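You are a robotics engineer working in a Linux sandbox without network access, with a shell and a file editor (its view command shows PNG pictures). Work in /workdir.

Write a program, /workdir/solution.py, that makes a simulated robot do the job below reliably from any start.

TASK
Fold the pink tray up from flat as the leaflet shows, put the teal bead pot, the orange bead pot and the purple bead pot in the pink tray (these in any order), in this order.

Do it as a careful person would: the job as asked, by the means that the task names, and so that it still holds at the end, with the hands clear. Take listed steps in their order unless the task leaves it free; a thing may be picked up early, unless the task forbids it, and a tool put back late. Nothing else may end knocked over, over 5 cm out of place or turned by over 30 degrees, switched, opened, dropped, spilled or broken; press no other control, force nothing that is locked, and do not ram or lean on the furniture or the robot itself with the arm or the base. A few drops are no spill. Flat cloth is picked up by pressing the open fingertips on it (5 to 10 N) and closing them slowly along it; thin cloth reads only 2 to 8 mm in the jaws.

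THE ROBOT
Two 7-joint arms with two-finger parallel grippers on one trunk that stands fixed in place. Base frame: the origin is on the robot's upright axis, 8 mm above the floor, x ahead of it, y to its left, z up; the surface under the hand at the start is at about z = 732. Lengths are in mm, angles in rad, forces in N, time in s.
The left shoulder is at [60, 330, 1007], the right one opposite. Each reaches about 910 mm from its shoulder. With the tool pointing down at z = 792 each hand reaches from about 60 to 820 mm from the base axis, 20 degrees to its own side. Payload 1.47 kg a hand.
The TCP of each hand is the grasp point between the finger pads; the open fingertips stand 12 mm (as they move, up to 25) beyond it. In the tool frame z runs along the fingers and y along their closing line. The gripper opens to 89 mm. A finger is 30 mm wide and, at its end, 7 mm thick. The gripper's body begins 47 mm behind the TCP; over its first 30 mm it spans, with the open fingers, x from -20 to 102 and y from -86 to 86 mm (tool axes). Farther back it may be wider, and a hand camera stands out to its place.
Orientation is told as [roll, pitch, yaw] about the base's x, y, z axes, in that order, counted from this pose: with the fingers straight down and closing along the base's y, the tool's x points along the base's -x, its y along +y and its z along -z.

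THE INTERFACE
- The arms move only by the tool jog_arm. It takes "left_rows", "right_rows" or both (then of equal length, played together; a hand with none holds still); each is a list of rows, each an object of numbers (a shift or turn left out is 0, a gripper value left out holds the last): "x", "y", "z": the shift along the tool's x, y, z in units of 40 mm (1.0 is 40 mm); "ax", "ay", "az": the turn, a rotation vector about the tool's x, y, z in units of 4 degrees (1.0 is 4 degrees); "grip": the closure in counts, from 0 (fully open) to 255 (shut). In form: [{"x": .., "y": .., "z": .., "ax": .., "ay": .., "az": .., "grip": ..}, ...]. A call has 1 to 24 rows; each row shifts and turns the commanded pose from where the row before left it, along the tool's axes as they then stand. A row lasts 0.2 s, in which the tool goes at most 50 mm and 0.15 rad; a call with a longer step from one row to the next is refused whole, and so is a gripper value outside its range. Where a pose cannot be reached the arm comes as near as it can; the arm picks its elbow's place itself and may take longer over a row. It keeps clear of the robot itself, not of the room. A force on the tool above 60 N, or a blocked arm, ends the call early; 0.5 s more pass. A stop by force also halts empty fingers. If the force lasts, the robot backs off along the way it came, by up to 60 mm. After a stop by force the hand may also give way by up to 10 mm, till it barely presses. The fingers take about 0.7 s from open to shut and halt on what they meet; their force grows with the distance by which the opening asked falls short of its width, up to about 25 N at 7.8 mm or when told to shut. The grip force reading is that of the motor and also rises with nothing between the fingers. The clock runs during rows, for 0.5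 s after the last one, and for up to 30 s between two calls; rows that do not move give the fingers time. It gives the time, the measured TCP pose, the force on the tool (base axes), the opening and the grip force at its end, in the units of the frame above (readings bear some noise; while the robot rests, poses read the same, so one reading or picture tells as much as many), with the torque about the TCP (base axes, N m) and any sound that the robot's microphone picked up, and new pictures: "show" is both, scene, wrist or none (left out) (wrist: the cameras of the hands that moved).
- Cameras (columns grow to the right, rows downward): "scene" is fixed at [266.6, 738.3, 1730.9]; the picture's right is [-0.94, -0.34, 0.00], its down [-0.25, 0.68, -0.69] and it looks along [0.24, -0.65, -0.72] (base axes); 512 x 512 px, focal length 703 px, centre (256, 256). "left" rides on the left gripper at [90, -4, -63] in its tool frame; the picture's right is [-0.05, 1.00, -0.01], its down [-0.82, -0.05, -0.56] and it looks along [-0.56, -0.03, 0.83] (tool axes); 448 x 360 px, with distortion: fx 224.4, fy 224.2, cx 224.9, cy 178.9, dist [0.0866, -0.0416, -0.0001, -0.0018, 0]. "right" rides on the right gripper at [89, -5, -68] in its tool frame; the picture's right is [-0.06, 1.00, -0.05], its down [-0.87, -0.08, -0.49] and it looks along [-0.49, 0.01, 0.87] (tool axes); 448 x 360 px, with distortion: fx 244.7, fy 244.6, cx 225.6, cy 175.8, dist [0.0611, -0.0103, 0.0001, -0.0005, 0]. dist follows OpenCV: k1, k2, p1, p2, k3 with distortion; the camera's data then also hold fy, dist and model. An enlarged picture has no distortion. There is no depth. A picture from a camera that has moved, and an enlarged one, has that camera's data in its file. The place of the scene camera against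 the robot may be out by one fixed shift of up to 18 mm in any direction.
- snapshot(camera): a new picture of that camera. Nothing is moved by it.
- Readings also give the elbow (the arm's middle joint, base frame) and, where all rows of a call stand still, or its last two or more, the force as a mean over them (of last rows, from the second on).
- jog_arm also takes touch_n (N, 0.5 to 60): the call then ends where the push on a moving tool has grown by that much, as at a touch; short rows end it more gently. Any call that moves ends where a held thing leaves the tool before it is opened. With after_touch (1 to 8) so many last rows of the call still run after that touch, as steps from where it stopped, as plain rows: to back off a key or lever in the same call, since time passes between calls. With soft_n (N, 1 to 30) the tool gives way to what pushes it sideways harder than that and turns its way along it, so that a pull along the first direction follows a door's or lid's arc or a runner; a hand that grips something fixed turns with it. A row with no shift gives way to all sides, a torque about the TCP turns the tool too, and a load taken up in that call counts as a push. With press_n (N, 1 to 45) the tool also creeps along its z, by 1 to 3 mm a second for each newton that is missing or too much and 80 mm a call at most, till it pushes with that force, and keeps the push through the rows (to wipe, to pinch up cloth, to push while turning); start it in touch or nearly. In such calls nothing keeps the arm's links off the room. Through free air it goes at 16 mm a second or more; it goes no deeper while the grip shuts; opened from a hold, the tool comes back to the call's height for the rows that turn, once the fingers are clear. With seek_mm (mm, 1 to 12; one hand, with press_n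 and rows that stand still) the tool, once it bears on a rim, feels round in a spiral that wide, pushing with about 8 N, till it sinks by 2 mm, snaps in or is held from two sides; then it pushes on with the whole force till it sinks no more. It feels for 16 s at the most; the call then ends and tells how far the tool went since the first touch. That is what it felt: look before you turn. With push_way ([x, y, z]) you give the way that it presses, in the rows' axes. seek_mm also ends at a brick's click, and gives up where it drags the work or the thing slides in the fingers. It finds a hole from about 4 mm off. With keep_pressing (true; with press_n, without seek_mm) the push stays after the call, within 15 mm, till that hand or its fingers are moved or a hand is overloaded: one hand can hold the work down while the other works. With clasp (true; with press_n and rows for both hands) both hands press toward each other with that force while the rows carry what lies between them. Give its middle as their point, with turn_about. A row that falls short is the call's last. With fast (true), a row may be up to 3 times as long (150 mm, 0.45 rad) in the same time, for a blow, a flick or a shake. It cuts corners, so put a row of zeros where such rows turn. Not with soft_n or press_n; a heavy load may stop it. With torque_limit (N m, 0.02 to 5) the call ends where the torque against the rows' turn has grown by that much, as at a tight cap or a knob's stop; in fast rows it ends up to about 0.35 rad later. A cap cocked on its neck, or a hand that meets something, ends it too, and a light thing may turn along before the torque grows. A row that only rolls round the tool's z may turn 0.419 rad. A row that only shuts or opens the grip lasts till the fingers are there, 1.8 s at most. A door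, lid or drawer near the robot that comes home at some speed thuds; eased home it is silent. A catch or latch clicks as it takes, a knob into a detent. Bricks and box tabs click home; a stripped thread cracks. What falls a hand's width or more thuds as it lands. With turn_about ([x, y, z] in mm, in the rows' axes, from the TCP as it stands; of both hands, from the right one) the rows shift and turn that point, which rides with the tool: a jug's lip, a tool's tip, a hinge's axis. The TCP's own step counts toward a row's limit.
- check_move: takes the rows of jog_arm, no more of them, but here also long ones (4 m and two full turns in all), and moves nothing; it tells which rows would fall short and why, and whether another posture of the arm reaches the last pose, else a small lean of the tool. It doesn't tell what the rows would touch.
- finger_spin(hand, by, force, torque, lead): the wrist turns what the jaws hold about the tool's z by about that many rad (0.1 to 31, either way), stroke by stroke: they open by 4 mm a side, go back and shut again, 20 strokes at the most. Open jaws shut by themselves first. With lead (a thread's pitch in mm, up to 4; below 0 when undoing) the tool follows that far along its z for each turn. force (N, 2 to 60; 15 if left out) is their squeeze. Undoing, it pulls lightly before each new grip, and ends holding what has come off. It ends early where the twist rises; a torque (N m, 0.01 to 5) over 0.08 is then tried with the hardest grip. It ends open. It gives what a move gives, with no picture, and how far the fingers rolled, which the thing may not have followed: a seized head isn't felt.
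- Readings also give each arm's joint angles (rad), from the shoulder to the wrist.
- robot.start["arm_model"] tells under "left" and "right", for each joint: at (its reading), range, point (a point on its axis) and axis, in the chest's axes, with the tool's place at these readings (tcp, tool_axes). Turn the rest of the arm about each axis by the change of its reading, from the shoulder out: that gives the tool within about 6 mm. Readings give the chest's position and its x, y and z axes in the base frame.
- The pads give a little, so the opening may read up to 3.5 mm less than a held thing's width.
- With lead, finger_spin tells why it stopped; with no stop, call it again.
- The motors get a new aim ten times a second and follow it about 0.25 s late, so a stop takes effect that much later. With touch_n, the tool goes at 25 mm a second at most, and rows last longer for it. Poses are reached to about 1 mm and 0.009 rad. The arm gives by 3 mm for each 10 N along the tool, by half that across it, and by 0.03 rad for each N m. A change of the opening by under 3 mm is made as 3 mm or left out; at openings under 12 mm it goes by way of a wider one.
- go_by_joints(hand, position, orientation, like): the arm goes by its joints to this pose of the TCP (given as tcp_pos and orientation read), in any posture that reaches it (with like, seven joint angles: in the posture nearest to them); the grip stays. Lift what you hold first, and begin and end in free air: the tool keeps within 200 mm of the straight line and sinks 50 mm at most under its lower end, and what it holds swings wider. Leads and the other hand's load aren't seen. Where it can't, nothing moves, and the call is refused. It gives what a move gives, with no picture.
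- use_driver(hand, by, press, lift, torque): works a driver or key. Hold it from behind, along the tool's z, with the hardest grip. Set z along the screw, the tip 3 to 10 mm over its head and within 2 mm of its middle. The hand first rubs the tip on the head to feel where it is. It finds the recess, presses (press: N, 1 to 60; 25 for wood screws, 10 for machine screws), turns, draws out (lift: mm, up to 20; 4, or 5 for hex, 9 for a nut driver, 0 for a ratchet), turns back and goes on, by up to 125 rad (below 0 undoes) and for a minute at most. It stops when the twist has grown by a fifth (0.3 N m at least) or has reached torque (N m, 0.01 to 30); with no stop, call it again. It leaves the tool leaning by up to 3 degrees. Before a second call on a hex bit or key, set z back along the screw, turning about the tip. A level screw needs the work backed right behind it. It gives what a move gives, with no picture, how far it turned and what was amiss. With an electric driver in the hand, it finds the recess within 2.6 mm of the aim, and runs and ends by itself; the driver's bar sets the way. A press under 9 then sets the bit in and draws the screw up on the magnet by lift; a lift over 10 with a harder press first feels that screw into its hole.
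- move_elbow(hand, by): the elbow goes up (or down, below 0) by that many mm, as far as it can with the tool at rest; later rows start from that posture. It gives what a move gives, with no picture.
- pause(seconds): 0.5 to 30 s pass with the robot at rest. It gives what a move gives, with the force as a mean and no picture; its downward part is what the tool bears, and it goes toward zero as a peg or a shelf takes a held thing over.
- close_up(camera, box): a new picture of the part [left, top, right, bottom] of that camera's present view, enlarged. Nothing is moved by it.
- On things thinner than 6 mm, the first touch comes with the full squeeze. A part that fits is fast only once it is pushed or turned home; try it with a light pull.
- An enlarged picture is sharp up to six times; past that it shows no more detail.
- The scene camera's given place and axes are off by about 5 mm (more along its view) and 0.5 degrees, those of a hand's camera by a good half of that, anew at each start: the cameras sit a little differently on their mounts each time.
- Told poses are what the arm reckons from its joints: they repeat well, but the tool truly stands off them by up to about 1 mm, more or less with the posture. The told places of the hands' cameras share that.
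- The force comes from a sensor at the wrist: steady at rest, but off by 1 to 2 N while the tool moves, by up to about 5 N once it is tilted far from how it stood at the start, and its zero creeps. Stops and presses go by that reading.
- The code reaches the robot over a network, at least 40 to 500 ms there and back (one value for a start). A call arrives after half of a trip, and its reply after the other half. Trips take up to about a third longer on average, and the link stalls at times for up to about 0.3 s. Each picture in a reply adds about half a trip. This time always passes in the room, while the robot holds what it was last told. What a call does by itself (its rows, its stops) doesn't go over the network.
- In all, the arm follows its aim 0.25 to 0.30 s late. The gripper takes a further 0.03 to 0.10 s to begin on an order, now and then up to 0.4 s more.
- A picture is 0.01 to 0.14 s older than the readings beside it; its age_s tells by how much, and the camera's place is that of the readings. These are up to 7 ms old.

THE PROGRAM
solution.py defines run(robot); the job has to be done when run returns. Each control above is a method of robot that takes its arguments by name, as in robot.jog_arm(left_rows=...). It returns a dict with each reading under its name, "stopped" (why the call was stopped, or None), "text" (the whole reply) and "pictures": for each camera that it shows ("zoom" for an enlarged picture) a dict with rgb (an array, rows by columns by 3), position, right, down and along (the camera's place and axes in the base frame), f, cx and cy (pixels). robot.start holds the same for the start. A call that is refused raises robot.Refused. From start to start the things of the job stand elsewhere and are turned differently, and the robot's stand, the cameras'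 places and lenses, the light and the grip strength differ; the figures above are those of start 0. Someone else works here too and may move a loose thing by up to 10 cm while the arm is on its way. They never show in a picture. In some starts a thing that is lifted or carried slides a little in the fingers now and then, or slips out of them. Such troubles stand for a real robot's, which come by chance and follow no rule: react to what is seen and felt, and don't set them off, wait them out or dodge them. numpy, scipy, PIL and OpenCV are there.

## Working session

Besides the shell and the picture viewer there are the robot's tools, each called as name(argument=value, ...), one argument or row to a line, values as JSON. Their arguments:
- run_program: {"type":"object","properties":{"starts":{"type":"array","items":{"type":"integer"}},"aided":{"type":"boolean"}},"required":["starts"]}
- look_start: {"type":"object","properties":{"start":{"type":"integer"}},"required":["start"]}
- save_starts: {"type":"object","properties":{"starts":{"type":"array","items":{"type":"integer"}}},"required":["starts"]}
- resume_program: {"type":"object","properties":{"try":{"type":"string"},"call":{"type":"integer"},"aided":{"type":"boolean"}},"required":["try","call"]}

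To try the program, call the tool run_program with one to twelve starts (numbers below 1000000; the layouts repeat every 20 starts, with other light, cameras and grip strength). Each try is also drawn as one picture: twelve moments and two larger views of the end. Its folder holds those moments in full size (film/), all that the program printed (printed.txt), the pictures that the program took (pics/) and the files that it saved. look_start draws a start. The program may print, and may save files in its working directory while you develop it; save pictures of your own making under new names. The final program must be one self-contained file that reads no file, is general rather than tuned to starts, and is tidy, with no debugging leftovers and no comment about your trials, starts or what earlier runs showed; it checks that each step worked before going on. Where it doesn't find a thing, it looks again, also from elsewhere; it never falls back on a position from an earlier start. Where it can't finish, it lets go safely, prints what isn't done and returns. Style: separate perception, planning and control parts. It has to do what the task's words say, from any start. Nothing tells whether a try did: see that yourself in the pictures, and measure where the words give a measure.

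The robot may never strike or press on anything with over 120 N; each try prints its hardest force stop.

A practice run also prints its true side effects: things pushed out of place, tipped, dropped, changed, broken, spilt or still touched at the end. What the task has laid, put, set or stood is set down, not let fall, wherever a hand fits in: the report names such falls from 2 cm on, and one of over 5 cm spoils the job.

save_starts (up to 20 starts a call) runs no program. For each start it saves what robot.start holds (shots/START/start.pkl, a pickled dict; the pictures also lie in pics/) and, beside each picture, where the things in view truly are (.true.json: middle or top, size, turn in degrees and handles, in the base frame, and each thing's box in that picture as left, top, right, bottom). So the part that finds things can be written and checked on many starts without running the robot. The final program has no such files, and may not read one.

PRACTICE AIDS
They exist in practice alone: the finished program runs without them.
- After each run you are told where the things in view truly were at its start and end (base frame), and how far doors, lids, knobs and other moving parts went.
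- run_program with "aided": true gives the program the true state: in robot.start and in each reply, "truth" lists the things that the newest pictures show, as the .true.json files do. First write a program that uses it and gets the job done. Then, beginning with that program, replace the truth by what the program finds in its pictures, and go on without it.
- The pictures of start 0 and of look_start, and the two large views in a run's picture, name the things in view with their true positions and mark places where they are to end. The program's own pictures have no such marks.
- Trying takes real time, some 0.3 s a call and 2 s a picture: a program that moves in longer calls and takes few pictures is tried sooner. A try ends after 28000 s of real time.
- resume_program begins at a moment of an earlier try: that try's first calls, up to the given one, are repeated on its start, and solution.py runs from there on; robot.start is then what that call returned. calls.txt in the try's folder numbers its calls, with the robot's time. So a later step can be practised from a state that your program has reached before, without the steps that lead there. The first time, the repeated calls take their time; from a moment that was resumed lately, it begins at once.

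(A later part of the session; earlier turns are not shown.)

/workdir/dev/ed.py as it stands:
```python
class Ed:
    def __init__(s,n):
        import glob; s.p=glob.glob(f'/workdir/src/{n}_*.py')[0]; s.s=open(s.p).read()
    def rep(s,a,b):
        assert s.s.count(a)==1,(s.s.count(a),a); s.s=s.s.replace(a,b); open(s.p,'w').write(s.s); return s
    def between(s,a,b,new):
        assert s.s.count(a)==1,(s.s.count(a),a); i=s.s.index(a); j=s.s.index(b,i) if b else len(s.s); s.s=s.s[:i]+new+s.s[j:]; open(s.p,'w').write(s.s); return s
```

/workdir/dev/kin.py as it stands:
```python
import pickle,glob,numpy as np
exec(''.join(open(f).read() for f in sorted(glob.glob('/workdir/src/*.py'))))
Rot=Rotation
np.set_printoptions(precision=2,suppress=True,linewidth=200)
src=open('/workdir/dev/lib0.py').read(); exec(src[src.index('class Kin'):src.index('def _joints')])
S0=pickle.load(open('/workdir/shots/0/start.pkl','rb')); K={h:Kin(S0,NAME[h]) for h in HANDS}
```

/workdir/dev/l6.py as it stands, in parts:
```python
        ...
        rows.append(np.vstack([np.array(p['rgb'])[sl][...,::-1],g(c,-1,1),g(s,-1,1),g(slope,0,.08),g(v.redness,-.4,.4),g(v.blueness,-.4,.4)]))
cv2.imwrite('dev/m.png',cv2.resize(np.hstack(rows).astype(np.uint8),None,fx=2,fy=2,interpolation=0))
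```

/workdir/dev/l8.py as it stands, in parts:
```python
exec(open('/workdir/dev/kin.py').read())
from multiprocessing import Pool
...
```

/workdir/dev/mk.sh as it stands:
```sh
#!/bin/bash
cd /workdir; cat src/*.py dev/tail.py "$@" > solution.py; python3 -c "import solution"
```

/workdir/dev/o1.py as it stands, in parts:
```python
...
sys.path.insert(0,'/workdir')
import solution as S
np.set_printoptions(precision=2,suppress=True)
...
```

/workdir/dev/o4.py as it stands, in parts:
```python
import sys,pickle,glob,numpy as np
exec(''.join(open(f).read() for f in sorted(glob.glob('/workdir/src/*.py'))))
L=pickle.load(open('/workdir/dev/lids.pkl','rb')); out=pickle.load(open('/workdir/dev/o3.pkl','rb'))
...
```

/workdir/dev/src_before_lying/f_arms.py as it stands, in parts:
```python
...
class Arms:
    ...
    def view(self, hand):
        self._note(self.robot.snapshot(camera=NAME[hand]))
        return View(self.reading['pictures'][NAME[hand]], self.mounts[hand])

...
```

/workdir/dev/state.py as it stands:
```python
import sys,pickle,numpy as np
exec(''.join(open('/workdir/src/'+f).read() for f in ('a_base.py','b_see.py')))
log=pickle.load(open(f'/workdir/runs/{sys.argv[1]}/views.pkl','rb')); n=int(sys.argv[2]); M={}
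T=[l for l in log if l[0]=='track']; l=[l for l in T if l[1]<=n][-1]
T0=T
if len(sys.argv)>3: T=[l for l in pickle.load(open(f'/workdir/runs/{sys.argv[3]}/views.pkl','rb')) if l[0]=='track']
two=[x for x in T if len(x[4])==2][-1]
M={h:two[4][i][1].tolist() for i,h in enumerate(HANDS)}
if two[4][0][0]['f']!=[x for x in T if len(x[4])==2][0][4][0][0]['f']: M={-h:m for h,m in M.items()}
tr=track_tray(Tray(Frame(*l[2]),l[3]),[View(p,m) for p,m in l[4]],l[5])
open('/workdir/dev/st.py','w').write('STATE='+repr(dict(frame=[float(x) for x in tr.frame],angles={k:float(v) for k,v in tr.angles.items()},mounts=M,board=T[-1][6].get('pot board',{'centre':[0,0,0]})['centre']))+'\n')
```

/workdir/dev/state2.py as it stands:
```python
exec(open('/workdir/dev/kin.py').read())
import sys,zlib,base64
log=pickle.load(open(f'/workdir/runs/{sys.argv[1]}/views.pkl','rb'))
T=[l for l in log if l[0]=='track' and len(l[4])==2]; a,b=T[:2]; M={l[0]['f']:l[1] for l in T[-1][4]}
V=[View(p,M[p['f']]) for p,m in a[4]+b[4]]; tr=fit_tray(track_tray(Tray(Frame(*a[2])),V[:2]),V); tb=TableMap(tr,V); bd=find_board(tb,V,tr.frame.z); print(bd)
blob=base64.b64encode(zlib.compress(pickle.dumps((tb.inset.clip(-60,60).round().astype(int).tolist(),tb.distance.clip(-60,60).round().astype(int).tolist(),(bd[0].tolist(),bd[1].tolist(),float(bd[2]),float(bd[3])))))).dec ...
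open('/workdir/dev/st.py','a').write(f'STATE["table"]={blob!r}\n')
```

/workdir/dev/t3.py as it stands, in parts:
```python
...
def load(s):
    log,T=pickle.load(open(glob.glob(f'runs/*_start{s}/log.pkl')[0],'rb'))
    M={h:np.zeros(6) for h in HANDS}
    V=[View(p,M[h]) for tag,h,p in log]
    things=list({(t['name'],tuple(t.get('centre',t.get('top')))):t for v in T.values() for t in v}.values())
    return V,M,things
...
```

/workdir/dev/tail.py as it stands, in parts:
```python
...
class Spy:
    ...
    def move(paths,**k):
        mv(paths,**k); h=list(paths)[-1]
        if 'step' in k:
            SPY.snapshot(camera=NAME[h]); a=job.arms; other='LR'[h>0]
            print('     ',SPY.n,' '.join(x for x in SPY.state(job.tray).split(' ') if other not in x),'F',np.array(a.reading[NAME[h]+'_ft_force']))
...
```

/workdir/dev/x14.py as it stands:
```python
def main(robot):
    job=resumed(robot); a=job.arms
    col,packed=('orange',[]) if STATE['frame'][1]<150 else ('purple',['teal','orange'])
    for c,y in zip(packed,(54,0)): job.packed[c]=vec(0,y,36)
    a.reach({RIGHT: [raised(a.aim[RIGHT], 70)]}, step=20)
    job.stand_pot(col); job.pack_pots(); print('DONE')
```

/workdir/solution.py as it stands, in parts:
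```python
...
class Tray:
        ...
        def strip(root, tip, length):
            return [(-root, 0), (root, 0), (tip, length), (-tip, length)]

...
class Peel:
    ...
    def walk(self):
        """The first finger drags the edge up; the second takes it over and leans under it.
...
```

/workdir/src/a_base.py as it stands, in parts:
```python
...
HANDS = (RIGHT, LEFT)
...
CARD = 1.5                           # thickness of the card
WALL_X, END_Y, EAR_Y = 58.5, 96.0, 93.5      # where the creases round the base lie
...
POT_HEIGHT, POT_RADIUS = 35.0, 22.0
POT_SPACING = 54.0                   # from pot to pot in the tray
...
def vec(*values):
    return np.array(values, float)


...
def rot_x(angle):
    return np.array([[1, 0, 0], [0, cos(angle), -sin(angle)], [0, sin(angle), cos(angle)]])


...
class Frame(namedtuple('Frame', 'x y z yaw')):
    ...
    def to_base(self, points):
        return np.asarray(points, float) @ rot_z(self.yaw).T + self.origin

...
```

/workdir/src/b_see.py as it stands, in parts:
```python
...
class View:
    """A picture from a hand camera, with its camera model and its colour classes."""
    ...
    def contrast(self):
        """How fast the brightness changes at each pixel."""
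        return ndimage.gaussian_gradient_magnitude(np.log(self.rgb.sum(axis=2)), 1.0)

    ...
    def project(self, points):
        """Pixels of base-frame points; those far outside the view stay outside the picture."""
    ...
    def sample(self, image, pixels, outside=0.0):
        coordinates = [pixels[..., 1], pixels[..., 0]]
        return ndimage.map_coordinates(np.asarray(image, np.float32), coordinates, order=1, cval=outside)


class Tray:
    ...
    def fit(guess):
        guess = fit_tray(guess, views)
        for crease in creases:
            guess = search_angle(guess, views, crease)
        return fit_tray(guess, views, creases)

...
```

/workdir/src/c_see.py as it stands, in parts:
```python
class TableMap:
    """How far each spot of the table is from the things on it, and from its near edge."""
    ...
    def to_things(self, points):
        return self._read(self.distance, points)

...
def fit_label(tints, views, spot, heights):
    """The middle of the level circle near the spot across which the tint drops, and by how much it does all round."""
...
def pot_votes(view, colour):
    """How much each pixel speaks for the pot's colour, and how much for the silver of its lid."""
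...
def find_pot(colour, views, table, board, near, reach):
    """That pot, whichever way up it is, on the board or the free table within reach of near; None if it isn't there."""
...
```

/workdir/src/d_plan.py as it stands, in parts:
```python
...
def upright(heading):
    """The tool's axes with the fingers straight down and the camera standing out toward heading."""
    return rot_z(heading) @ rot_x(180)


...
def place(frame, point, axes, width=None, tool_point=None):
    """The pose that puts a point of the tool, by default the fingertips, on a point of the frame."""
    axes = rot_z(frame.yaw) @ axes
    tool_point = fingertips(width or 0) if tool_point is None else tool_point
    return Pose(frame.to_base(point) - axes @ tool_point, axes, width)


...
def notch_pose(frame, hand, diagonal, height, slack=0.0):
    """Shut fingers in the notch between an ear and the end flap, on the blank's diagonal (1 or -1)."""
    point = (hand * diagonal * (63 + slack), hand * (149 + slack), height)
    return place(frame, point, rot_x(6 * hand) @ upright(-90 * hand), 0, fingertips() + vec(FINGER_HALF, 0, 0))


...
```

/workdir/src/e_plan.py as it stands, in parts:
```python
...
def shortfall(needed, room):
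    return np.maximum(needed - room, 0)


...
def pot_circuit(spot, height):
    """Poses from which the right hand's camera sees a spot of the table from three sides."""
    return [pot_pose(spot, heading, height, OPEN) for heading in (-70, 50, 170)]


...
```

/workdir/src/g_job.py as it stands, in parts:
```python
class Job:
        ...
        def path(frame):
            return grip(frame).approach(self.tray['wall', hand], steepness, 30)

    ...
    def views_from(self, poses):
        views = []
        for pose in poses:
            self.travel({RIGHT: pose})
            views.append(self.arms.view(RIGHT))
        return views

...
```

```bash
cd /workdir && cat > dev/l9.py <<'E'
exec(open('/workdir/dev/kin.py').read())
l=[l for l in pickle.load(open('runs/073_start168/views.pkl','rb')) if l[0]=='pot' and l[1]==694][0]
rows=[]
_f=fit_pot
def fit_pot(*a):
    r=_f(*a); print(a[2],r); return r
T=TableMap.__new__(TableMap); T.inset=l[7]; T.distance=l[7]*0+9
find_pot(l[2],[View(p,m) for p,m in l[4]],T,None,*l[3]); print([t['centre'] for t in l[5]])
for p,m in l[4]:
    v=View(p,m); c,s=pot_votes(v,l[2])
    g=lambda a,lo,hi:np.repeat(np.clip((a-lo)/(hi-lo)*255,0,255)[...,None],3,2)
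    rows.append(np.vstack([np.array(p['rgb'])[...,::-1],g(c,-1,1)]))
cv2.imwrite('dev/m.png',np.hstack(rows).astype(np.uint8))
E
python3 dev/l9.py
```

```text
[ 132.25 -281.93  742.4 ] (Pot(middle=array([ 157.25, -303.93,  762.4 ]), axis=array([-0.88,  0.47,  0.  ])), np.float64(17.26013240315007))
[[418.0, -177.0, 773.0], [421.0, -243.0, 773.0], [404.0, -322.0, 775.0]]
```

View /workdir/dev/m.png

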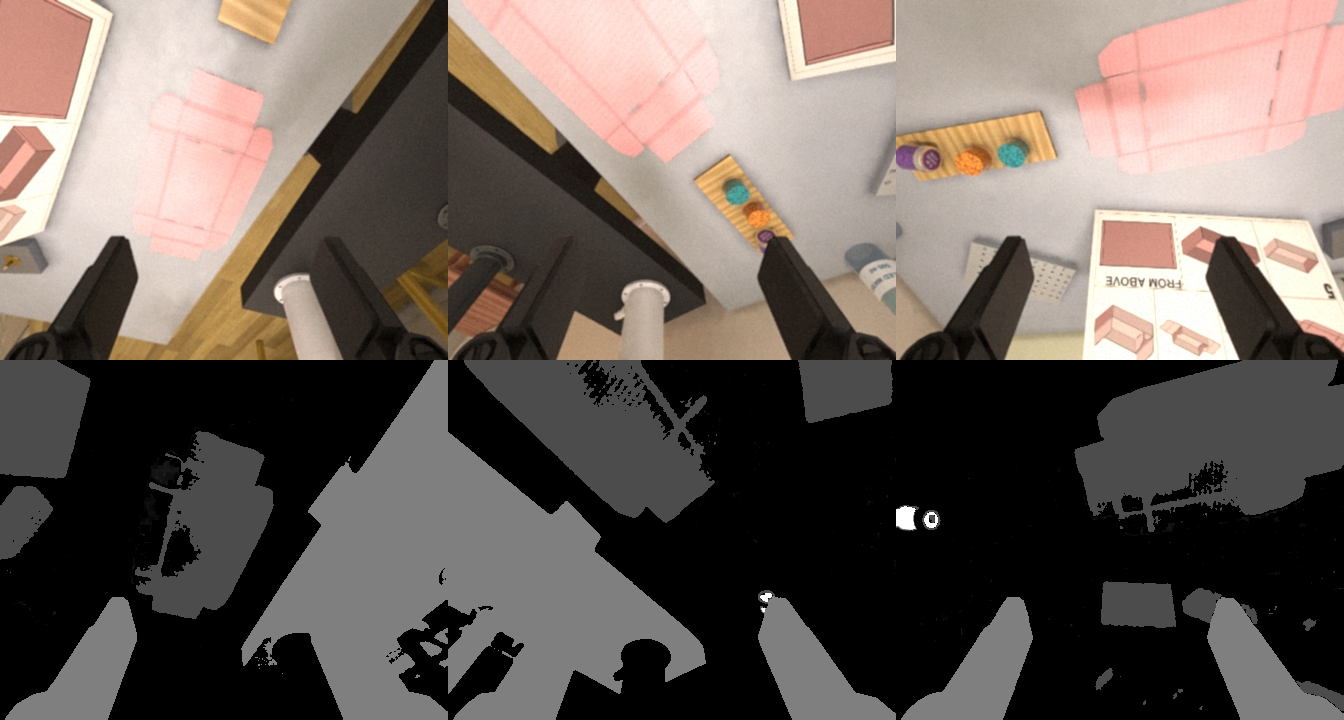

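```bash
cd /workdir && python3 - <<'E'
import sys; sys.path.insert(0,'/workdir/dev')
from ed import Ed
g=Ed('g')
g.between('''        spot = self.tray.frame.to_base((0, -180, 0))''','''    def stand_pot''','''        def sight(near, height, reach):
            spot = vec(*near[:2], self.tray.frame.z)
            return find_pot(colour, self.views_from(pot_circuit(spot, height)), self.table, self.board, spot, reach)

        for along in (-180, -340, 0):
            glimpse = sight(self.tray.frame.to_base((0, along, 0)), 280, 300)
            pot = glimpse and sight(glimpse.middle, 125, 70)
            if pot:
                return pot
        return None

''')
E
python3 dev/state.py 072_start161 404; python3 dev/state2.py 072_start161; dev/mk.sh dev/st.py dev/x14.py
```

```text
Board(middle=array([ 448.78, -186.05,  741.2 ]), axis=array([-0.05,  1.  ,  0.  ]), half_length=130.5478057861328, half_width=43.671268463134766)
```

resume_program(
  try="072_start161",
  call=404,
  aided=true,
)

```text
start 161: the program ran to its end; ended at 958 s after 127 calls; force stops 0; side effects: none; picture: runs/076_start161/film.png
truly, at the start (base frame, mm): pink tray middle [429.0, 90.0, 742.0], turned -109.0 degrees; bead pot middle [452.0, -106.0, 771.0], turned 94.0 degrees; pink tray inside top [433.0, 88.0, 743.0], turned -109.0 degrees; bead pot middle [434.0, -188.0, 771.0], turned 171.0 degrees; bead pot middle [454.0, -258.0, 770.0], turned -139.0 degrees; pink tray back wall middle [506.0, 63.0, 742.0], turned to -0.0 degrees (shut 90.0, open 0.0); pot board middle [448.0, -185.0, 748.0], turned -177.0 degrees; pink tray front wall middle [352.0, 117.0, 742.0], turned to -0.0 degrees (shut 90.0, open 0.0); pink tray left outer wall middle [469.0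, 202.0, 742.0], turned to -0.0 degrees (shut 90.0, open 0.0); pink tray left back ear middle [544.0, 175.0, 742.0], turned to 0.0 degrees (shut 90.0, open 0.0); gift tray leaflet middle [671.0, 170.0, 874.0], turned -95.0 degrees; pink tray right outer wall middle [389.0, -22.0, 742.0], turned to -0.1 degrees (shut 90.0, open 0.0); pink tray left wall top middle [477.0, 226.0, 742.0], turned to 0.0 degrees (shut 90.0, open 0.0); pink tray right inner wall middle [373.0, -70.0, 742.0], turned to 0.0 degrees (shut 90.0, open 0.0); pink tray right back ear middle [465.0, -49.0, 742.0], turned to -0.0 degrees (shut 90.0, open 0.0); pink tray left front ear middle [393.0, 228.0, 742.0], turned to -0.0 degrees (shut 90.0, open 0.0)
truly, at the end (base frame, mm): pink tray middle [390.0, 176.0, 742.0], turned -89.0 degrees; bead pot middle [386.0, 229.0, 759.0], turned 96.0 degrees; pink tray inside top [394.0, 176.0, 743.0], turned -89.0 degrees; bead pot middle [389.0, 175.0, 759.0], turned 172.0 degrees; bead pot middle [388.0, 119.0, 759.0], turned -77.0 degrees; pink tray left wall top middle [387.0, 270.0, 788.0], turned to 88.5 degrees (shut 90.0, open 0.0); pink tray right wall top middle [392.0, 82.0, 788.0], turned to 89.2 degrees (shut 90.0, open 0.0); pink tray left outer wall middle [387.0, 272.0, 765.0], turned to 89.4 degrees (shut 90.0, open 0.0); pink tray left inner wall middle [387.0, 267.0, 766.0], turned to 90.6 degrees (shut 90.0, open 0.0); pink tray right outer wall middle [392.0, 80.0, 765.0], turned to 89.4 degrees (shut 90.0, open 0.0); pink tray right inner wall middle [392.0, 85.0, 766.0], turned to 91.3 degrees (shut 90.0, open 0.0); pink tray left back ear middle [421.0, 271.0, 764.0], turned to 89.5 degrees (shut 90.0, open 0.0); pink tray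 left front ear middle [354.0, 269.0, 764.0], turned to 89.5 degrees (shut 90.0, open 0.0); pink tray right front ear middle [359.0, 82.0, 764.0], turned to 89.5 degrees (shut 90.0, open 0.0); pink tray right back ear middle [426.0, 83.0, 764.0], turned to 89.5 degrees (shut 90.0, open 0.0); pink tray back wall middle [449.0, 178.0, 765.0], turned to 89.2 degrees (shut 90.0, open 0.0)
truly, parts that move: pink tray back wall turns from 90 (shut) to 0 (open) degrees: -0 at the start, -0 to 89.2 on the way, 89.2 at the end; pink tray front wall turns from 90 (shut) to 0 (open) degrees: -0 at the start, -0 to 89.2 on the way, 89.2 at the end; pink tray left outer wall turns from 90 (shut) to 0 (open) degrees: -0 at the start, -0 to 89.4 on the way, 89.4 at the end; pink tray left back ear turns from 90 (shut) to 0 (open) degrees: 0 at the start, 0 to 89.5 on the way, 89.5 at the end; pink tray right outer wall turns from 90 (shut) to 0 (open) degrees: -0.1 at the start, -0.1 to 89.4 on the way, 89.4 at the end; pink tray left wall top turns from 90 (shut) to 0 (open) degrees: 0 at the start, 0 to 88.5 on the way, 88.5 at the end; pink tray right inner wall turns from 90 (shut) to 0 (open) degrees: 0 at the start, 0 to 91.3 on the way, 91.3 at the end; pink tray right back ear turns from 90 (shut) to 0 (open) degrees: -0 at the start, -0 to 89.5 on the way, 89.5 at the end
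```

```bash
cd /workdir && cat runs/076_start161/printed.txt | cut -c1-200 | head -50; cat src/d_plan.py; sed -n 76,300p src/b_see.py
```

```text
1 stand_pot purple
   13 pot purple ('[400.6  56.8 761.2]', 0, -168) ([400.0, 58.0, 760.0], [737.0, 783.0], 94.0) None
   25 pot purple ('[401.6  54.8 761.2]', 0, -176) ([400.0, 58.0, 760.0], [737.0, 783.0], 94.0) None
25 shift_pot
   30 grip -1 32.8 
   48 pot purple ('[389.6 -10.2 761.2]', 0, 0) ([389.0, -10.0, 760.0], [737.0, 784.0], -89.0) None
   60 pot purple ('[390.6 -10.2 761.2]', 0, 4) ([389.0, -10.0, 760.0], [737.0, 784.0], -89.0) None
60 shift_pot
   65 grip -1 38.2 
   81 pot purple ('[389.6 -11.2 758.2]', 1, 0) ([388.0, -10.0, 757.0], [741.0, 774.0], -78.0) None
   93 pot purple ('[389.6 -10.2 758.2]', 1, 0) ([388.0, -10.0, 757.0], [741.0, 774.0], -78.0) None
93 pack_pots
   102 lid purple [389.3 -11.2 776.2] [ 1.3 -1.2  2.2]
102 pick_pot purple
   110 lid purple [389.5 -11.1 775.1] [ 1.5 -1.1  1.1]
   112 lid purple [388.9 -10.9 775.1] [ 0.9 -0.9  1.1]
   114 grip -1 38.6 
114 set_pot_down purple
   117 see [389.8 175.4   1.3] 0.83  | err[-0.2 -0.6  0.3] efR90 enR90 iR91 oL89 oR89 tL88 tR89 wf89 wn89
   127 see [390.3 176.    1.9] 0.84 oR91 oL92 | err[ 0.3 -0.   0.9] efL90 efR90 enL90 enR90 iL91 iR91 oL89 oR89 tL88 tR89 wf89 wn89
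   127 lid teal [387.2 228.  776.9] [ 1.2 -1.   0.9]
   127 lid orange [389.9 174.1 776.6] [ 0.9 -0.9  0.6]
   127 lid purple [389.3 118.6 776.8] [ 1.3 -0.4  0.8]
DONE
ELBOW (-441, 100)
                                                                                                                                                                                                        

# ======================================================================================
# Planning: poses and paths of the hands
# ======================================================================================

def upright(heading):
    """The tool's axes with the fingers straight down and the camera standing out toward heading."""
    return rot_z(heading) @ rot_x(180)


def heading_of(pose):
    return bearing_of(pose.R[:, 0])


def fingertips(width=0.0):
    """The point between the fingertips, in the tool's axes."""
    return vec(0, 0, np.interp(width, [0, 18.6, 44, 68, OPEN], [24.7, 25.3, 23.9, 19.7, 12.5]))


def place(frame, point, axes, width=None, tool_point=None):
    """The pose that puts a point of the tool, by default the fingertips, on a point of the frame."""
    axes = rot_z(frame.yaw) @ axes
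    tool_point = fingertips(width or 0) if tool_point is None else tool_point
    return Pose(frame.to_base(point) - axes @ tool_point, axes, width)


def raised(pose, by):
    return pose._replace(p=pose.p + vec(0, 0, by))


def backed(pose, by):
    return pose._replace(p=pose.p - by * pose.R[:, 2])


def close(pose, other, distance):
    return np.linalg.norm(pose.p - other.p) < distance and np.allclose(pose.R, other.R, atol=0.12)


class Segment:
    """A straight move of a hand, in which its camera never swings past its own shoulder."""

    def __init__(self, hand, start, end):
        self.start, self.end = start, end
        self.headings = [wrap(heading_of(pose) + 35 * hand) - 35 * hand for pose in (start, end)]
        self.lean, last_lean = (pose.R @ upright(heading).T for pose, heading in zip((start, end), self.headings))
        self.turn = Rotation.from_matrix(last_lean @ self.lean.T).as_rotvec()

    def rows_needed(self, step):
        turn = abs(self.headings[1] - self.headings[0]) + np.degrees(np.linalg.norm(self.turn))
        return int(np.ceil(max(np.linalg.norm(self.end.p - self.start.p) / step, turn / min(step / 2, 7.5), 1)))

    def at(self, share):
        heading = self.headings[0] + share * (self.headings[1] - self.headings[0])
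        axes = Rotation.from_rotvec(share * self.turn).as_matrix() @ self.lean @ upright(heading)
        return Pose(self.start.p + share * (self.end.p - self.start.p), axes, self.end.width)


HOME = {RIGHT: Pose(vec(450, -230, 1120), upright(-90), OPEN), LEFT: Pose(vec(470, 300, 1120), upright(90), OPEN)}


def posture(hand, pose):
    """Rough joint angles for a pose, with the elbow up and the wrist unwound.

    With the hand near its shoulder the elbow leans straight back, not out toward the room's walls.
    """
    wrist = pose.p - 250 * pose.R[:, 2] - SHOULDER * (1, hand, 1)
    bearing = bearing_of(wrist)
    stretched, folded = vec(-hand * bearing - 10, 15, 10, 115), vec(-5, -25, 5 - hand * bearing, 150)
    arm = stretched + np.interp(np.hypot(*wrist[:2]), (350, 400), (1, 0)) * (folded - stretched)
    return np.radians([*arm, 0, 55, hand * wrap(heading_of(pose) - bearing)])


class ArmModel:
    """The chain of an arm's joints."""

    def __init__(self, start, hand):
        model = start['arm_model'][NAME[hand]]
        self.rest, self.points, self.axes, self.tcp = (np.array(model[key]) for key in ('at', 'point', 'axis', 'tcp'))
        self.tool_axes, self.chest = np.transpose(model['tool_axes']), vec(*start['chest position'])

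    def forward(self, angles):
        """The tool's pose, and how it shifts and turns with each joint."""
        turn, shift, points, axes = np.eye(3), self.chest, [], []
        for point, axis, angle in zip(self.points, self.axes, angles - self.rest):
            points.append(turn @ point + shift)
            axes.append(turn @ axis)
            turn = turn @ Rotation.from_rotvec(angle * axis).as_matrix()
            shift = points[-1] - turn @ point
        tool = Pose(turn @ self.tcp + shift, turn @ self.tool_axes)
        return tool, np.cross(axes, tool.p - points).T, np.transpose(axes)

    def refine(self, angles, goal):
        """The joint angles near these that reach the goal, with the upper arm's twist kept."""
        for _ in range(20):
            tool, shifts, turns = self.forward(angles)
            error = np.r_[(goal.p - tool.p) / 300, Rotation.from_matrix(goal.R @ tool.R.T).as_rotvec()]
            slope = np.vstack([shifts / 300, turns]) * (1, 1, 0, 1, 1, 1, 1)
            step = slope.T @ np.linalg.solve(slope @ slope.T + 1e-3 * np.eye(6), error)
            angles = angles + step / max(1, np.abs(step).max() / 0.3)
        return angles


def survey_poses(frame, swing):
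    """Both cameras over the blank; swing turns them from outward (90) through forward (0)."""
    x = min(frame.x - 30 + 110 * cos(swing), 590)
    return {hand: Pose(vec(x, frame.y + (150 + 20 * sin(swing)) * hand, frame.z + 250), upright(swing * hand), OPEN)
            for hand in HANDS}


def lookout(frame, hand, height=170):
    """Where a hand waits over its end of the tray, with the whole tray in view."""
    return place(frame, (0, 140 * hand, height), upright(90 * hand), OPEN)


def base_pose(frame, height):
    """The left hand's shut fingers over the blank's base."""
    return place(frame._replace(yaw=0), (0, 40, height), upright(90), 0)


def notch_pose(frame, hand, diagonal, height, slack=0.0):
    """Shut fingers in the notch between an ear and the end flap, on the blank's diagonal (1 or -1)."""
    point = (hand * diagonal * (63 + slack), hand * (149 + slack), height)
    return place(frame, point, rot_x(6 * hand) @ upright(-90 * hand), 0, fingertips() + vec(FINGER_HALF, 0, 0))


class Peel:
    """The right hand walks its fingers under the near edge and turns the blank up like a page.

    The left hand meanwhile pins the far wall, whose crease is the page's spine.
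    """
    Y, WIDTH, SPAN, SHOVE = -50.0, 50.0, 2 * WALL_X + WALL, 15.0
    FIRST, SECOND = vec(FINGER_HALF, -27, 23), vec(FINGER_HALF, 27, 23)      # leading corners of the fingers

    def __init__(self, frame):
        self.frame = frame

    def pin(self, height):
        return place(self.frame, (93, self.Y, height), rot_y(15) @ upright(90), 0)

    def first(self, lift, advance, roll=0.0, skew=0.0):
        point = (WALL_X - self.SPAN + advance, self.Y + 27, lift)
        return place(self.frame, point, rot_z(skew) @ rot_x(roll) @ upright(0), self.WIDTH, self.FIRST)

    def second(self, lift, advance, roll, skew, lean, depth=7.5):
        point = (WALL_X - np.sqrt(self.SPAN ** 2 - lift ** 2) + advance, self.Y - 27, lift)
        axes = rot_y(-lean) @ rot_z(skew) @ rot_x(roll) @ upright(0)
        return place(self.frame, point, axes, self.WIDTH, self.SECOND - vec(0, 0, depth))

    def butt(self):
        """The first finger comes against the card's edge."""
        return [self.first(-0.7, advance, -0.5, -2.5) for advance in (-4, 3)]

    def walk(self):
        """The first finger drags the edge up; the second takes it over and leans under it.

        Friction carries the edge, so the hand keeps shoving the blank on under the pin.
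        """
        drag = np.linspace((-0.7, 3, -0.5, -2.5), (9, 6.6, 8, -2.5), 7)[1:]
        hand_over = [(9, 7.3, 8, -1.2), (9, 8, 8, 0), (9, 8, 8, 1.2), (9, 8, 8, 2.5)]
        scoop = np.linspace((9, 10.4, 8, 2.5, 0), (38, self.SHOVE, 0, 2.5, 35), 9)[1:]
        return [self.first(*step) for step in (*drag, *hand_over)] + [self.second(*step) for step in scoop]

    def turn(self):
        """Up, back down, and out from under the edge."""
        steps = [(15, 0, 35, 7.5), (25, -2, 42, 9), (35, -2, 45, 14), (48, -2, 42, 18), (58, -2, 42, 18),
                 (72, -2, 42, 18), (55, -2, 42, 18), (35, -2, 42, 14), (28, -33, 35, 14)]
        return [self.second(self.SPAN * sin(angle), self.SHOVE + advance, 0, 0, lean, depth)
                for angle, advance, lean, depth in steps]


class WallGrip:
    """A hand's grip on its long wall: the left hand has the far wall, the right hand the near one."""
    Y, DEPTH = 55.0, 24.0

    def __init__(self, frame, hand, tilt, heading):
        """The hand tilts toward its own end of the tray, in the plane of the wall."""
        self.frame, self.hand = frame, hand
        self.axes = rot_x(-tilt * hand) @ upright(heading)

    def at(self, angle, depth=DEPTH, width=None, page=0.0):
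        """The fingertips that far from the crease, on a wall at that angle to the table."""
        swing = 2 * WALL_X * vec(1 - cos(page), 0, sin(page))
        crease = vec(self.hand * WALL_X, self.hand * self.Y, CARD / 2) + swing
        axes = rot_y(self.hand * (90 - angle)) @ self.axes
        return place(self.frame, crease, axes, width, fingertips() + vec(0, 0, depth))

    def approach(self, angle, steepness, width, page=0.0):
        """Onto the wall's top edge and on to the grip, with the hand no flatter than steepness."""
        grip = self.at(max(angle, steepness), width=width, page=page)
        on_edge = self.at(angle, WALL, page=page)
        on_edge = grip._replace(p=on_edge.p + (on_edge.R - grip.R) @ fingertips())
        return [backed(on_edge, 45), on_edge, grip]

    def swing(self, start, end):
        return [self.at(angle) for angle in np.linspace(start, end, int(abs(end - start) / 7) + 2)]

    def tipped(self, angle, pitch):
        """The grip with the tray tipped up about the flap's tip at this hand's end, and lifted by as much as it sags."""
        pose, pivot = self.at(angle), self.frame.to_base((0, self.hand * (END_Y + FLAP), 0))
        turn = rot_z(self.frame.yaw) @ rot_x(-self.hand * pitch) @ rot_z(-self.frame.yaw)
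        return raised(Pose(pivot + turn @ (pose.p - pivot), turn @ pose.R), 1.2 * pitch)


def ear_path(tray, wall, end, sweep):
    """Shut fingers come down outside an ear and push it round by sweep."""
    crease = vec(wall * (WALL_X + 38 * cos(tray['wall', wall])), end * EAR_Y, 27)
    first = max(tray['ear', wall, end], 0)
    path = []
    for angle in [first - 20, *np.linspace(first, sweep, 16)]:
        along, outward = vec(-wall * sin(angle), end * cos(angle), 0), vec(wall * cos(angle), end * sin(angle), 0)
        standoff = np.abs(outward) @ vec(11, FINGER_HALF, 0) + CARD / 2
        path.append(place(tray.frame, crease + 28 * along + standoff * outward, rot_x(-10 * end) @ upright(90 * end), 0))
    return path


class EndFold:
    """The moves that fold an end. They are laid out in a section whose x points into the tray."""
    PITCHES = np.linspace(0, 9, 7)   # the tray is tipped up through these, so that a hand gets under the flap

    def __init__(self, frame, end):
        self.section, self.end = frame.turned(-90 * end), end

    def _scoop(self, x, z, lean, pitch=0.0):
        """The leading corners of both fingers at a point, counted from the crease of the tipped tray."""
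        crease = vec(-END_Y, 0, 0) + (2 * END_Y + FLAP) * vec(1 - cos(pitch), 0, sin(pitch))
        return place(self.section, crease + (x, 0, z), rot_y(-lean) @ upright(0), 50, vec(FINGER_HALF, 0, 23))

    def _behind_outer_wall(self, angle, lean, pitch=0.0):
        return self._scoop(-40 * cos(angle) - CARD / 2, 40 * sin(angle), lean, pitch)

    def reach_under(self):
        """Under the flap of the tipped tray, and in past the top creases, which may be the softer ones."""
        steps = ((-116, 55, 33), (-113, -12, 33), (-88, -12, 33), (-80, 5, 40), (-70, 21, 45), (-42, 1, 45))
        return [self._scoop(*step, self.PITCHES[-1]) for step in steps]

    def prop(self):
        """Bears the outer wall while the tray comes down again."""
        return [self._behind_outer_wall(40 - 4 * pitch, 45, pitch) for pitch in self.PITCHES[::-1]]

    def stand_up(self):
        """Pushes the outer wall upright, and comes away again."""
        steps = ((50, 42), (60, 38), (70, 34), (80, 30), (90, 30), (90, 30), (70, 34), (45, 42))
        return [self._behind_outer_wall(*step) for step in steps] + [self._scoop(-95, 40, 33)]

    def _inner_finger(self, x, z, width, lean=0.0, depth=0.0):
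        """The pad of the finger nearer the tray's middle at a point of the section."""
        pad = fingertips(width) + vec(0, self.end * width / 2, -depth)
        return place(self.section, (x, 0, z), rot_y(-lean) @ upright(90 * self.end), width, pad)

    def push_upright(self, rest):
        """Shut fingers come down outside the flap and carry its tip up from the angle of rest."""
        def under_tip(angle, standoff=0.0):
            depth = min(8 + 0.3 * angle, FLAP * sin(angle) - 3)
            x = -END_Y - (FLAP + 4) * cos(angle) - 3 - 0.15 * depth - standoff
            return self._inner_finger(x, FLAP * sin(angle), 0, np.interp(angle, (30, 80), (20, 0)), depth)

        outside = under_tip(rest, 20)
        return [raised(outside, 55), outside] + [under_tip(angle) for angle in np.linspace(rest, 90, 8)]

    def bend_rim(self):
        """Pushes right beside the two top creases; from farther out, only the softer one would bend."""
        steps = [(-3, 13, 0), (1, 11.5, 0), (4, 9, 0), (5.5, 6, 0), (6, 6, 20), (6, 6, 20), (8, 3, 20), (9.5, 0, 20),
                 (9.5, -8, 20), (9.5, -8, 20), (9.5, -8, 20), (10, 4, 20)]
        return [self._inner_finger(x - END_Y, z + WALL + CARD / 2, width) for x, z, width in steps]

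    def gather(self):
        """The outer finger stands up an end that was rolled before and has sprung open."""
        steps = [(-46, 95, 84), (-46, 22, 84), (-16, 30, 84)] + [(-6, 43, width) for width in range(84, 41, -6)]
        return [self._inner_finger(x - END_Y + width, z, width) for x, z, width in steps]

    def roll(self):
        """One finger rolls the inner wall down over the ears while the other backs the outer wall."""
        path = []
        for angle in (165, 180, 195, 210, 220, 230, 240, 250, 260):
            distance = np.interp(angle, (180, 250), (31, 35))
            x = RIM - distance * cos(angle) - CARD / 2 * sin(angle)
            z = WALL + distance * sin(angle) + CARD / 2 * (1 - cos(angle))
            path.append(self._inner_finger(x - END_Y, z, x + (8 if angle < 200 else 2)))
        return path

    def astride(self, inset, height, width):
        """The fingers on both sides of the end, their middle inset from its crease."""
        return place(self.section, (inset - END_Y, 0, height), upright(90 * self.end), width, fingertips())


def ear_clamp(frame, angle, lift):
    """The left fingertips over the top edges of the left ears, with the far wall at that angle.

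    As the wall rises they also draw its ear in, which would else press the end flap down.
    """
    inset, height = 18.0, 43.3
    x, z = WALL_X + height * cos(angle) - inset * sin(angle), CARD / 2 + height * sin(angle) + inset * cos(angle)
    return place(frame, (x - (WALL_X - inset), EAR_Y + 0.25 * (90 - angle), z + lift), upright(90), 2 * (WALL_X - inset))

    def __getitem__(self, crease):
        return self.angles.get(crease, 0.0)

    def changed(self, angles=None, frame=None):
        return Tray(frame or self.frame, {**self.angles, **(angles or {})})

    def panels(self):
        """The corners of each panel's middle plane, in the base frame."""
        def panel(origin, u, v, corners):
            return origin + np.array(corners, float) @ np.array([u, v])

        def strip(root, tip, length):
            return [(-root, 0), (root, 0), (tip, length), (-tip, length)]

        across, along = vec(1, 0, 0), vec(0, 1, 0)
        found = {'base': panel(vec(0, -END_Y, 0), across, along, strip(WALL_X, WALL_X, 2 * END_Y))}
        for wall in WALLS:
            angle = self['wall', wall] + (self['page'] if wall == FAR else 0)
            up, inward = vec(wall * cos(angle), 0, sin(angle)), vec(-wall * sin(angle), 0, cos(angle))
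            found['wall', wall] = panel(vec(wall * WALL_X, 0, 0), along, up, strip(EAR_Y, EAR_Y, WALL))
            for end in HANDS:
                angle = self['ear', wall, end]
                found['ear', wall, end] = panel(
                    vec(wall * WALL_X, end * EAR_Y, 0), end * cos(angle) * along + sin(angle) * inward, up, EAR)
        for end in HANDS:
            origin, angle = vec(0, end * END_Y, 0), self['outer', end]
            for name, shape in (('outer', (59, 59, WALL)), ('rim', (56, 56, RIM)), ('inner', (56, 53.5, INNER))):
                way = vec(0, end * cos(angle), sin(angle))
                found[name, end] = panel(origin, across, way, strip(*shape))
                origin, angle = origin + shape[2] * way, angle + self['roll', end]
        spine = vec(WALL_X, 0, 0)
        return {name: self.frame.to_base((corners - spine) @ rot_y(self['page']).T + spine + vec(0, 0, CARD / 2))
                for name, corners in found.items()}

    def edges(self, eye):
        """Both ends of every edge of the faces that are turned to the eye."""
        starts, ends = [], []
        for corners in self.panels().values():
            normal = np.cross(corners[1] - corners[0], corners[2] - corners[1])
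            normal *= np.sign(normal @ (eye - corners[0])) / np.linalg.norm(normal)
            face = corners + normal * CARD / 2
            starts.append(face)
            ends.append(np.roll(face, -1, axis=0))
        return np.vstack(starts), np.vstack(ends)

    def silhouette(self, view):
        mask = np.zeros((view.height, view.width), np.uint8)
        steps = np.linspace(0, 1, 4, endpoint=False)[None, :, None]
        for corners in self.panels().values():
            outline = corners[:, None] + steps * (np.roll(corners, -1, axis=0) - corners)[:, None]
            cv2.fillPoly(mask, [np.round(view.project(outline.reshape(-1, 3)) * 8).astype(np.int32)], 1, shift=3)
        return mask

    def agreement(self, views):
        """The share of the visible silhouette that is pink."""
        votes = np.concatenate([view.vote[self.silhouette(view) > 0] for view in views])
        return (votes > 0).sum() / max((votes != 0).sum(), 500)


def search_tray(tray, views, reach, turn):
    """The place, on a coarse grid round the tray's, where most of its panels cover pink."""
    points = []
    for corners in tray.panels().values():
        middle, sides = corners.mean(axis=0), (corners + np.roll(corners, 1, axis=0)) / 2
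        points += [middle[None], middle + 0.85 * (corners - middle), middle + 0.85 * (sides - middle)]
    points = tray.frame.from_base(np.vstack(points))
    steps = np.arange(-reach, reach + 1, 6.0)
    shifts = np.array([(x, y, 0) for x in steps for y in steps])
    best = (-np.inf, None)
    for yaw in tray.frame.yaw + np.arange(-turn, turn + 1, 3.0):
        placed = tray.frame._replace(yaw=yaw).to_base(points) + shifts[:, None]
        score = sum(view.sample(view.vote, view.project(placed)).sum(axis=1) for view in views)
        if score.max() > best[0]:
            best = (score.max(), Frame(*(tray.frame.origin + shifts[score.argmax()]), wrap(yaw, 180)))
    return tray.changed(frame=best[1])


def match_outline(tray, view, reach):
    """Pairs points on the model's outline with the nearest pink-to-ground step in the picture.

    Gives each point's edge and share along it, and the pixel found with the outline's normal.
    """
    starts, ends = tray.edges(view.placement()[0])
    counts = (np.linalg.norm(ends - starts, axis=1) / 6).astype(int)
    edge = np.repeat(np.arange(len(counts)), counts)
    share = np.concatenate([(np.arange(n) + 1) / (n + 1) for n in counts])[:, None]
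    way = (ends - starts)[edge]
    pixel = view.project(starts[edge] + share * way)
    tangent = view.project(starts[edge] + (share + 0.01) * way) - pixel
    normal = tangent[:, ::-1] * vec(1, -1) / (np.linalg.norm(tangent, axis=1, keepdims=True) + 1e-9)
    mask = tray.silhouette(view)
    ahead, behind = (view.sample(mask, pixel + side * 4 * normal) > 0.5 for side in (1, -1))
    normal[ahead] *= -1
    offsets = np.arange(-reach - 1, reach + 1.1, 0.25)
    profile = view.sample(view.redness, pixel[:, None] + offsets[:, None] * normal[:, None])
    drop = -ndimage.gaussian_filter1d(profile, 3, axis=1, order=1, mode='nearest')
    peak = np.argmax(drop * (1 - 0.3 * np.abs(offsets) / reach), axis=1)
    found = pixel + (offsets[peak, None] - 0.25) * normal          # the brighter pink bleeds outward
    keep = ((ahead != behind) & view.contains(pixel, reach + 2) & (np.abs(offsets[peak]) < reach)
            & (view.sample(view.pink, found - 3 * normal) > 0.5)
            & (view.sample(view.neutral, found + 4 * normal) > 0.5))
    return edge[keep], share[keep], found[keep], normal[keep]


def fit_tray(tray, views, creases=(), height=False, mounts=()):
    """Fits the tray's place and the named creases to its outline in the views.

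    The table's height and the cameras' mounts (changed in place) can be fitted along with them.
    """
    spread = np.r_[30, 30, 15 if height else 1e-3, 10, [25] * len(creases), ([2, 2, 6] + [0.3] * 3) * len(mounts)]
    prior = np.r_[tray.frame, [tray[crease] for crease in creases], np.zeros(6 * len(mounts))]
    values = np.concatenate([prior[:4 + len(creases)], *mounts])

    def build(values):
        for mount, fitted in zip(mounts, values[4 + len(creases):].reshape(-1, 6)):
            mount[:] = fitted
        return tray.changed(dict(zip(creases, values[4:])), Frame(*values[:4]))

    def misfit(values):
        model, parts = build(values), []
        for view, (edge, share, found, normal) in zip(views, matches):
            starts, ends = model.edges(view.placement()[0])
            pixel = view.project(starts[edge] + share * (ends - starts)[edge])
            parts.append(np.sum((pixel - found) * normal, axis=1))
        return np.concatenate(parts)

    for reach in (14, 10, 7, 5, 3, 3):
        matches = [match_outline(build(values), view, reach) for view in views]
        error = misfit(values)
        slope = np.array([(misfit(values + step) - error) * 1e3 for step in np.diag(spread * 1e-3)]).T
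        step = np.zeros(len(values))
        for scale in (reach, reach / 2, reach / 4):      # reweighted, so that stray matches drop out
            weight = 0.3 / (1 + ((error + slope @ step) / scale) ** 2)
            step = -np.linalg.solve(slope.T * weight @ slope + np.eye(len(values)),
                                    slope.T * weight @ error + (values - prior) / spread)
        values = values + step * spread
    return build(values)


def table_grid(x_range, y_range, z, cell):
    x, y = np.meshgrid(np.arange(*x_range, cell), np.arange(*y_range, cell), indexing='ij')
    return np.stack([x, y, np.full(x.shape, z)], -1)


def find_blank(views, table_z):
    """The flat blank, searched for all over the table; None if it isn't in the views."""
    grid = table_grid((150, 900), (-450, 650), table_z, 5.0)
    votes = sum(view.sample(view.vote, view.project(grid)) for view in views)
    density = ndimage.gaussian_filter(votes, 10)
    x, y, _ = grid[np.unravel_index(density.argmax(), density.shape)]
    tray = search_tray(Tray(Frame(x, y, table_z, 0.0)), views, 84, 90)
    tray = fit_tray(fit_tray(tray, views, height=True), views, height=True)
    return tray if tray.agreement(views) > 0.75 else None


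def search_angle(tray, views, crease):
    """The angle of a crease at which the tray covers the most pink; in doubt, the one it has."""
    def score(angle):
        option = tray.changed({crease: angle})
        return sum(view.vote[option.silhouette(view) > 0].sum() for view in views) - 1.5 * abs(angle - tray[crease])
    return tray.changed({crease: max([tray[crease], *range(0, 91, 6)], key=score)})


def track_tray(tray, views, creases=()):
    """The tray as the views show it, starting from how it stood last; None if it isn't there."""
    def fit(guess):
        guess = fit_tray(guess, views)
        for crease in creases:
            guess = search_angle(guess, views, crease)
        return fit_tray(guess, views, creases)

    found = fit(tray)
    if found.agreement(views) < 0.96 or found.frame.gap(tray.frame) > 10:
        searched = fit(search_tray(tray, views, 120, 45))
        if searched.agreement(views) > found.agreement(views) + 0.01:
            found = searched
    return found if found.agreement(views) > 0.7 else None



def find_overhang(view, frame, end):
    """How far card stands out beyond an end of the tray, in a view from above that end."""
    grid = table_grid((-40, 41), (END_Y + 2, END_Y + 80), 30, 2.0) * (1, end, 1)
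    votes = view.sample(view.vote, view.project(frame.to_base(grid)))
    return 2.0 * np.sum(votes.sum(axis=0) > 5)
```

```bash
cd /workdir && cat > dev/final.sh <<'E'
#!/bin/bash
cd /workdir; python3 - <<'P'
import glob,re
s='\n\n\n'.join(open(f).read().strip('\n') for f in sorted(glob.glob('src/*.py')))+'\n'
s=re.sub(r'\n{4,}','\n\n\n',s)
open('solution.py','w').write(s)
import ast,collections
t=ast.parse(s); words=collections.Counter(re.findall(r'\w+',s))
names=[n.name for n in ast.walk(t) if isinstance(n,(ast.FunctionDef,ast.ClassDef))]+[n.id for n in ast.walk(t) if isinstance(n,ast.Name) and isinstance(n.ctx,ast.Store)]+[n.attr for n in ast.walk(t) if isinstance(n,ast.Attribute) and isinstance(n.ctx,ast.Store)]+[a.asname or a.name for n in ast.walk(t) if isinstance(n,(ast.Import,ast.ImportFrom)) for a in n.names]
print('unused:',sorted({n for n in names if words[n]<2}),'lines',s.count('\n'),'longest',max(map(len,s.split('\n'))))
P
python3 -c "import solution"; python3 -m pyflakes solution.py 2>/dev/null; md5sum solution.py
E
chmod +x dev/final.sh; dev/final.sh; awk 'length>120{print FNR": "length}' solution.py | tr '\n' ' '; cp -r src dev/src_076
```

```text
unused: ['__getitem__', 'run'] lines 1693 longest 127
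9c5fbe3f8e61ec844a7e8b3513a73066  solution.py
394: 121 490: 122 532: 127 753: 121 767: 121 848: 121 888: 122 983: 122 1252: 123 
```

```bash
cd /workdir && for n in 394 490 532 753 767 848 888 983 1252; do sed -n "${n}p" solution.py; done
```

```text
        areas, _ = ndimage.label((view.contrast() < 0.012) & ~view.dark & (np.hypot(view.redness, view.blueness) < 0.14))
    lid, edge = max((fit_label(tints, views, spot, heights) for spot in spots), key=lambda fit: fit[1], default=(None, 0))
                score = score + view.sample(image, view.project(middles[:, None] + points[weights > 0])) @ weights[weights > 0]
        """The grip with the tray tipped up about the flap's tip at this hand's end, and lifted by as much as it sags."""
        path.append(place(tray.frame, crease + 28 * along + standoff * outward, rot_x(-10 * end) @ upright(90 * end), 0))
    return place(frame, (x - (WALL_X - inset), EAR_Y + 0.25 * (90 - angle), z + lift), upright(90), 2 * (WALL_X - inset))
                        + shortfall(25, table.to_things(fingers)).max() + 2 * shortfall(10, table.to_edge(fingers)).max())
    places = frame.to_base([(x, y * POT_SPACING, CARD + POT_HEIGHT) for x in (0, -14, 14) for y in (1, 0, -1, 0.5, -0.5)])
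        self.arms.move({hand: [notch_pose(frame, hand, diagonal, level[hand]) for frame in way] for hand in HANDS}, step=8)
```

```bash
cd /workdir && python3 - <<'E'
import sys; sys.path.insert(0,'/workdir/dev')
from ed import Ed
c=Ed('c')
c.rep('''        areas, _ = ndimage.label((view.contrast() < 0.012) & ~view.dark & (np.hypot(view.redness, view.blueness) < 0.14))
''','''        grey = ~view.dark & (np.hypot(view.redness, view.blueness) < 0.14)
        areas, _ = ndimage.label(grey & (view.contrast() < 0.012))
''')
c.rep('''    lid, edge = max((fit_label(tints, views, spot, heights) for spot in spots), key=lambda fit: fit[1], default=(None, 0))
''','''    fits = [fit_label(tints, views, spot, heights) for spot in spots]
    lid, edge = max(fits, key=lambda fit: fit[1], default=(None, 0))
''')
c.rep('''                score = score + view.sample(image, view.project(middles[:, None] + points[weights > 0])) @ weights[weights > 0]
''','''                shown = weights > 0
                score = score + view.sample(image, view.project(middles[:, None] + points[shown])) @ weights[shown]
''')
d=Ed('d')
d.rep('''"""The grip with the tray tipped up about the flap's tip at this hand's end, and lifted by as much as it sags."""''','''"""The grip with the tray tipped up about the flap's tip at this hand's end, plus what the tray sags."""''')
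d.rep('''    first = max(tray['ear', wall, end], 0)
''','''    first, axes = max(tray['ear', wall, end], 0), rot_x(-10 * end) @ upright(90 * end)
''')
d.rep('''standoff * outward, rot_x(-10 * end) @ upright(90 * end), 0))''','''standoff * outward, axes, 0))''')
d.rep('''    return place(frame, (x - (WALL_X - inset), EAR_Y + 0.25 * (90 - angle), z + lift), upright(90), 2 * (WALL_X - inset))''','''    half_width = WALL_X - inset
    return place(frame, (x - half_width, EAR_Y + 0.25 * (90 - angle), z + lift), upright(90), 2 * half_width)''')
e=Ed('e')
e.rep('''                        + shortfall(25, table.to_things(fingers)).max() + 2 * shortfall''','''                        + shortfall(25, table.to_things(fingers)).max()
                        + 2 * shortfall''')
e.rep('''    places = frame.to_base([(x, y * POT_SPACING, CARD + POT_HEIGHT) for x in (0, -14, 14) for y in (1, 0, -1, 0.5, -0.5)])''','''    row = POT_SPACING * vec(1, 0, -1, 0.5, -0.5)
    places = frame.to_base([(x, y, CARD + POT_HEIGHT) for x in (0, -14, 14) for y in row])''')
g=Ed('g')
g.rep('''        self.arms.move({hand: [notch_pose(frame, hand, diagonal, level[hand]) for frame in way] for hand in HANDS}, step=8)''','''        self.arms.move({hand: [notch_pose(frame, hand, diagonal, level[hand]) for frame in way]
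                        for hand in HANDS}, step=8)''')
E
dev/final.sh
```

```text
unused: ['__getitem__', 'run'] lines 1700 longest 120
376dd78cbaa940e9f73b37f4d094dac1  solution.py
```

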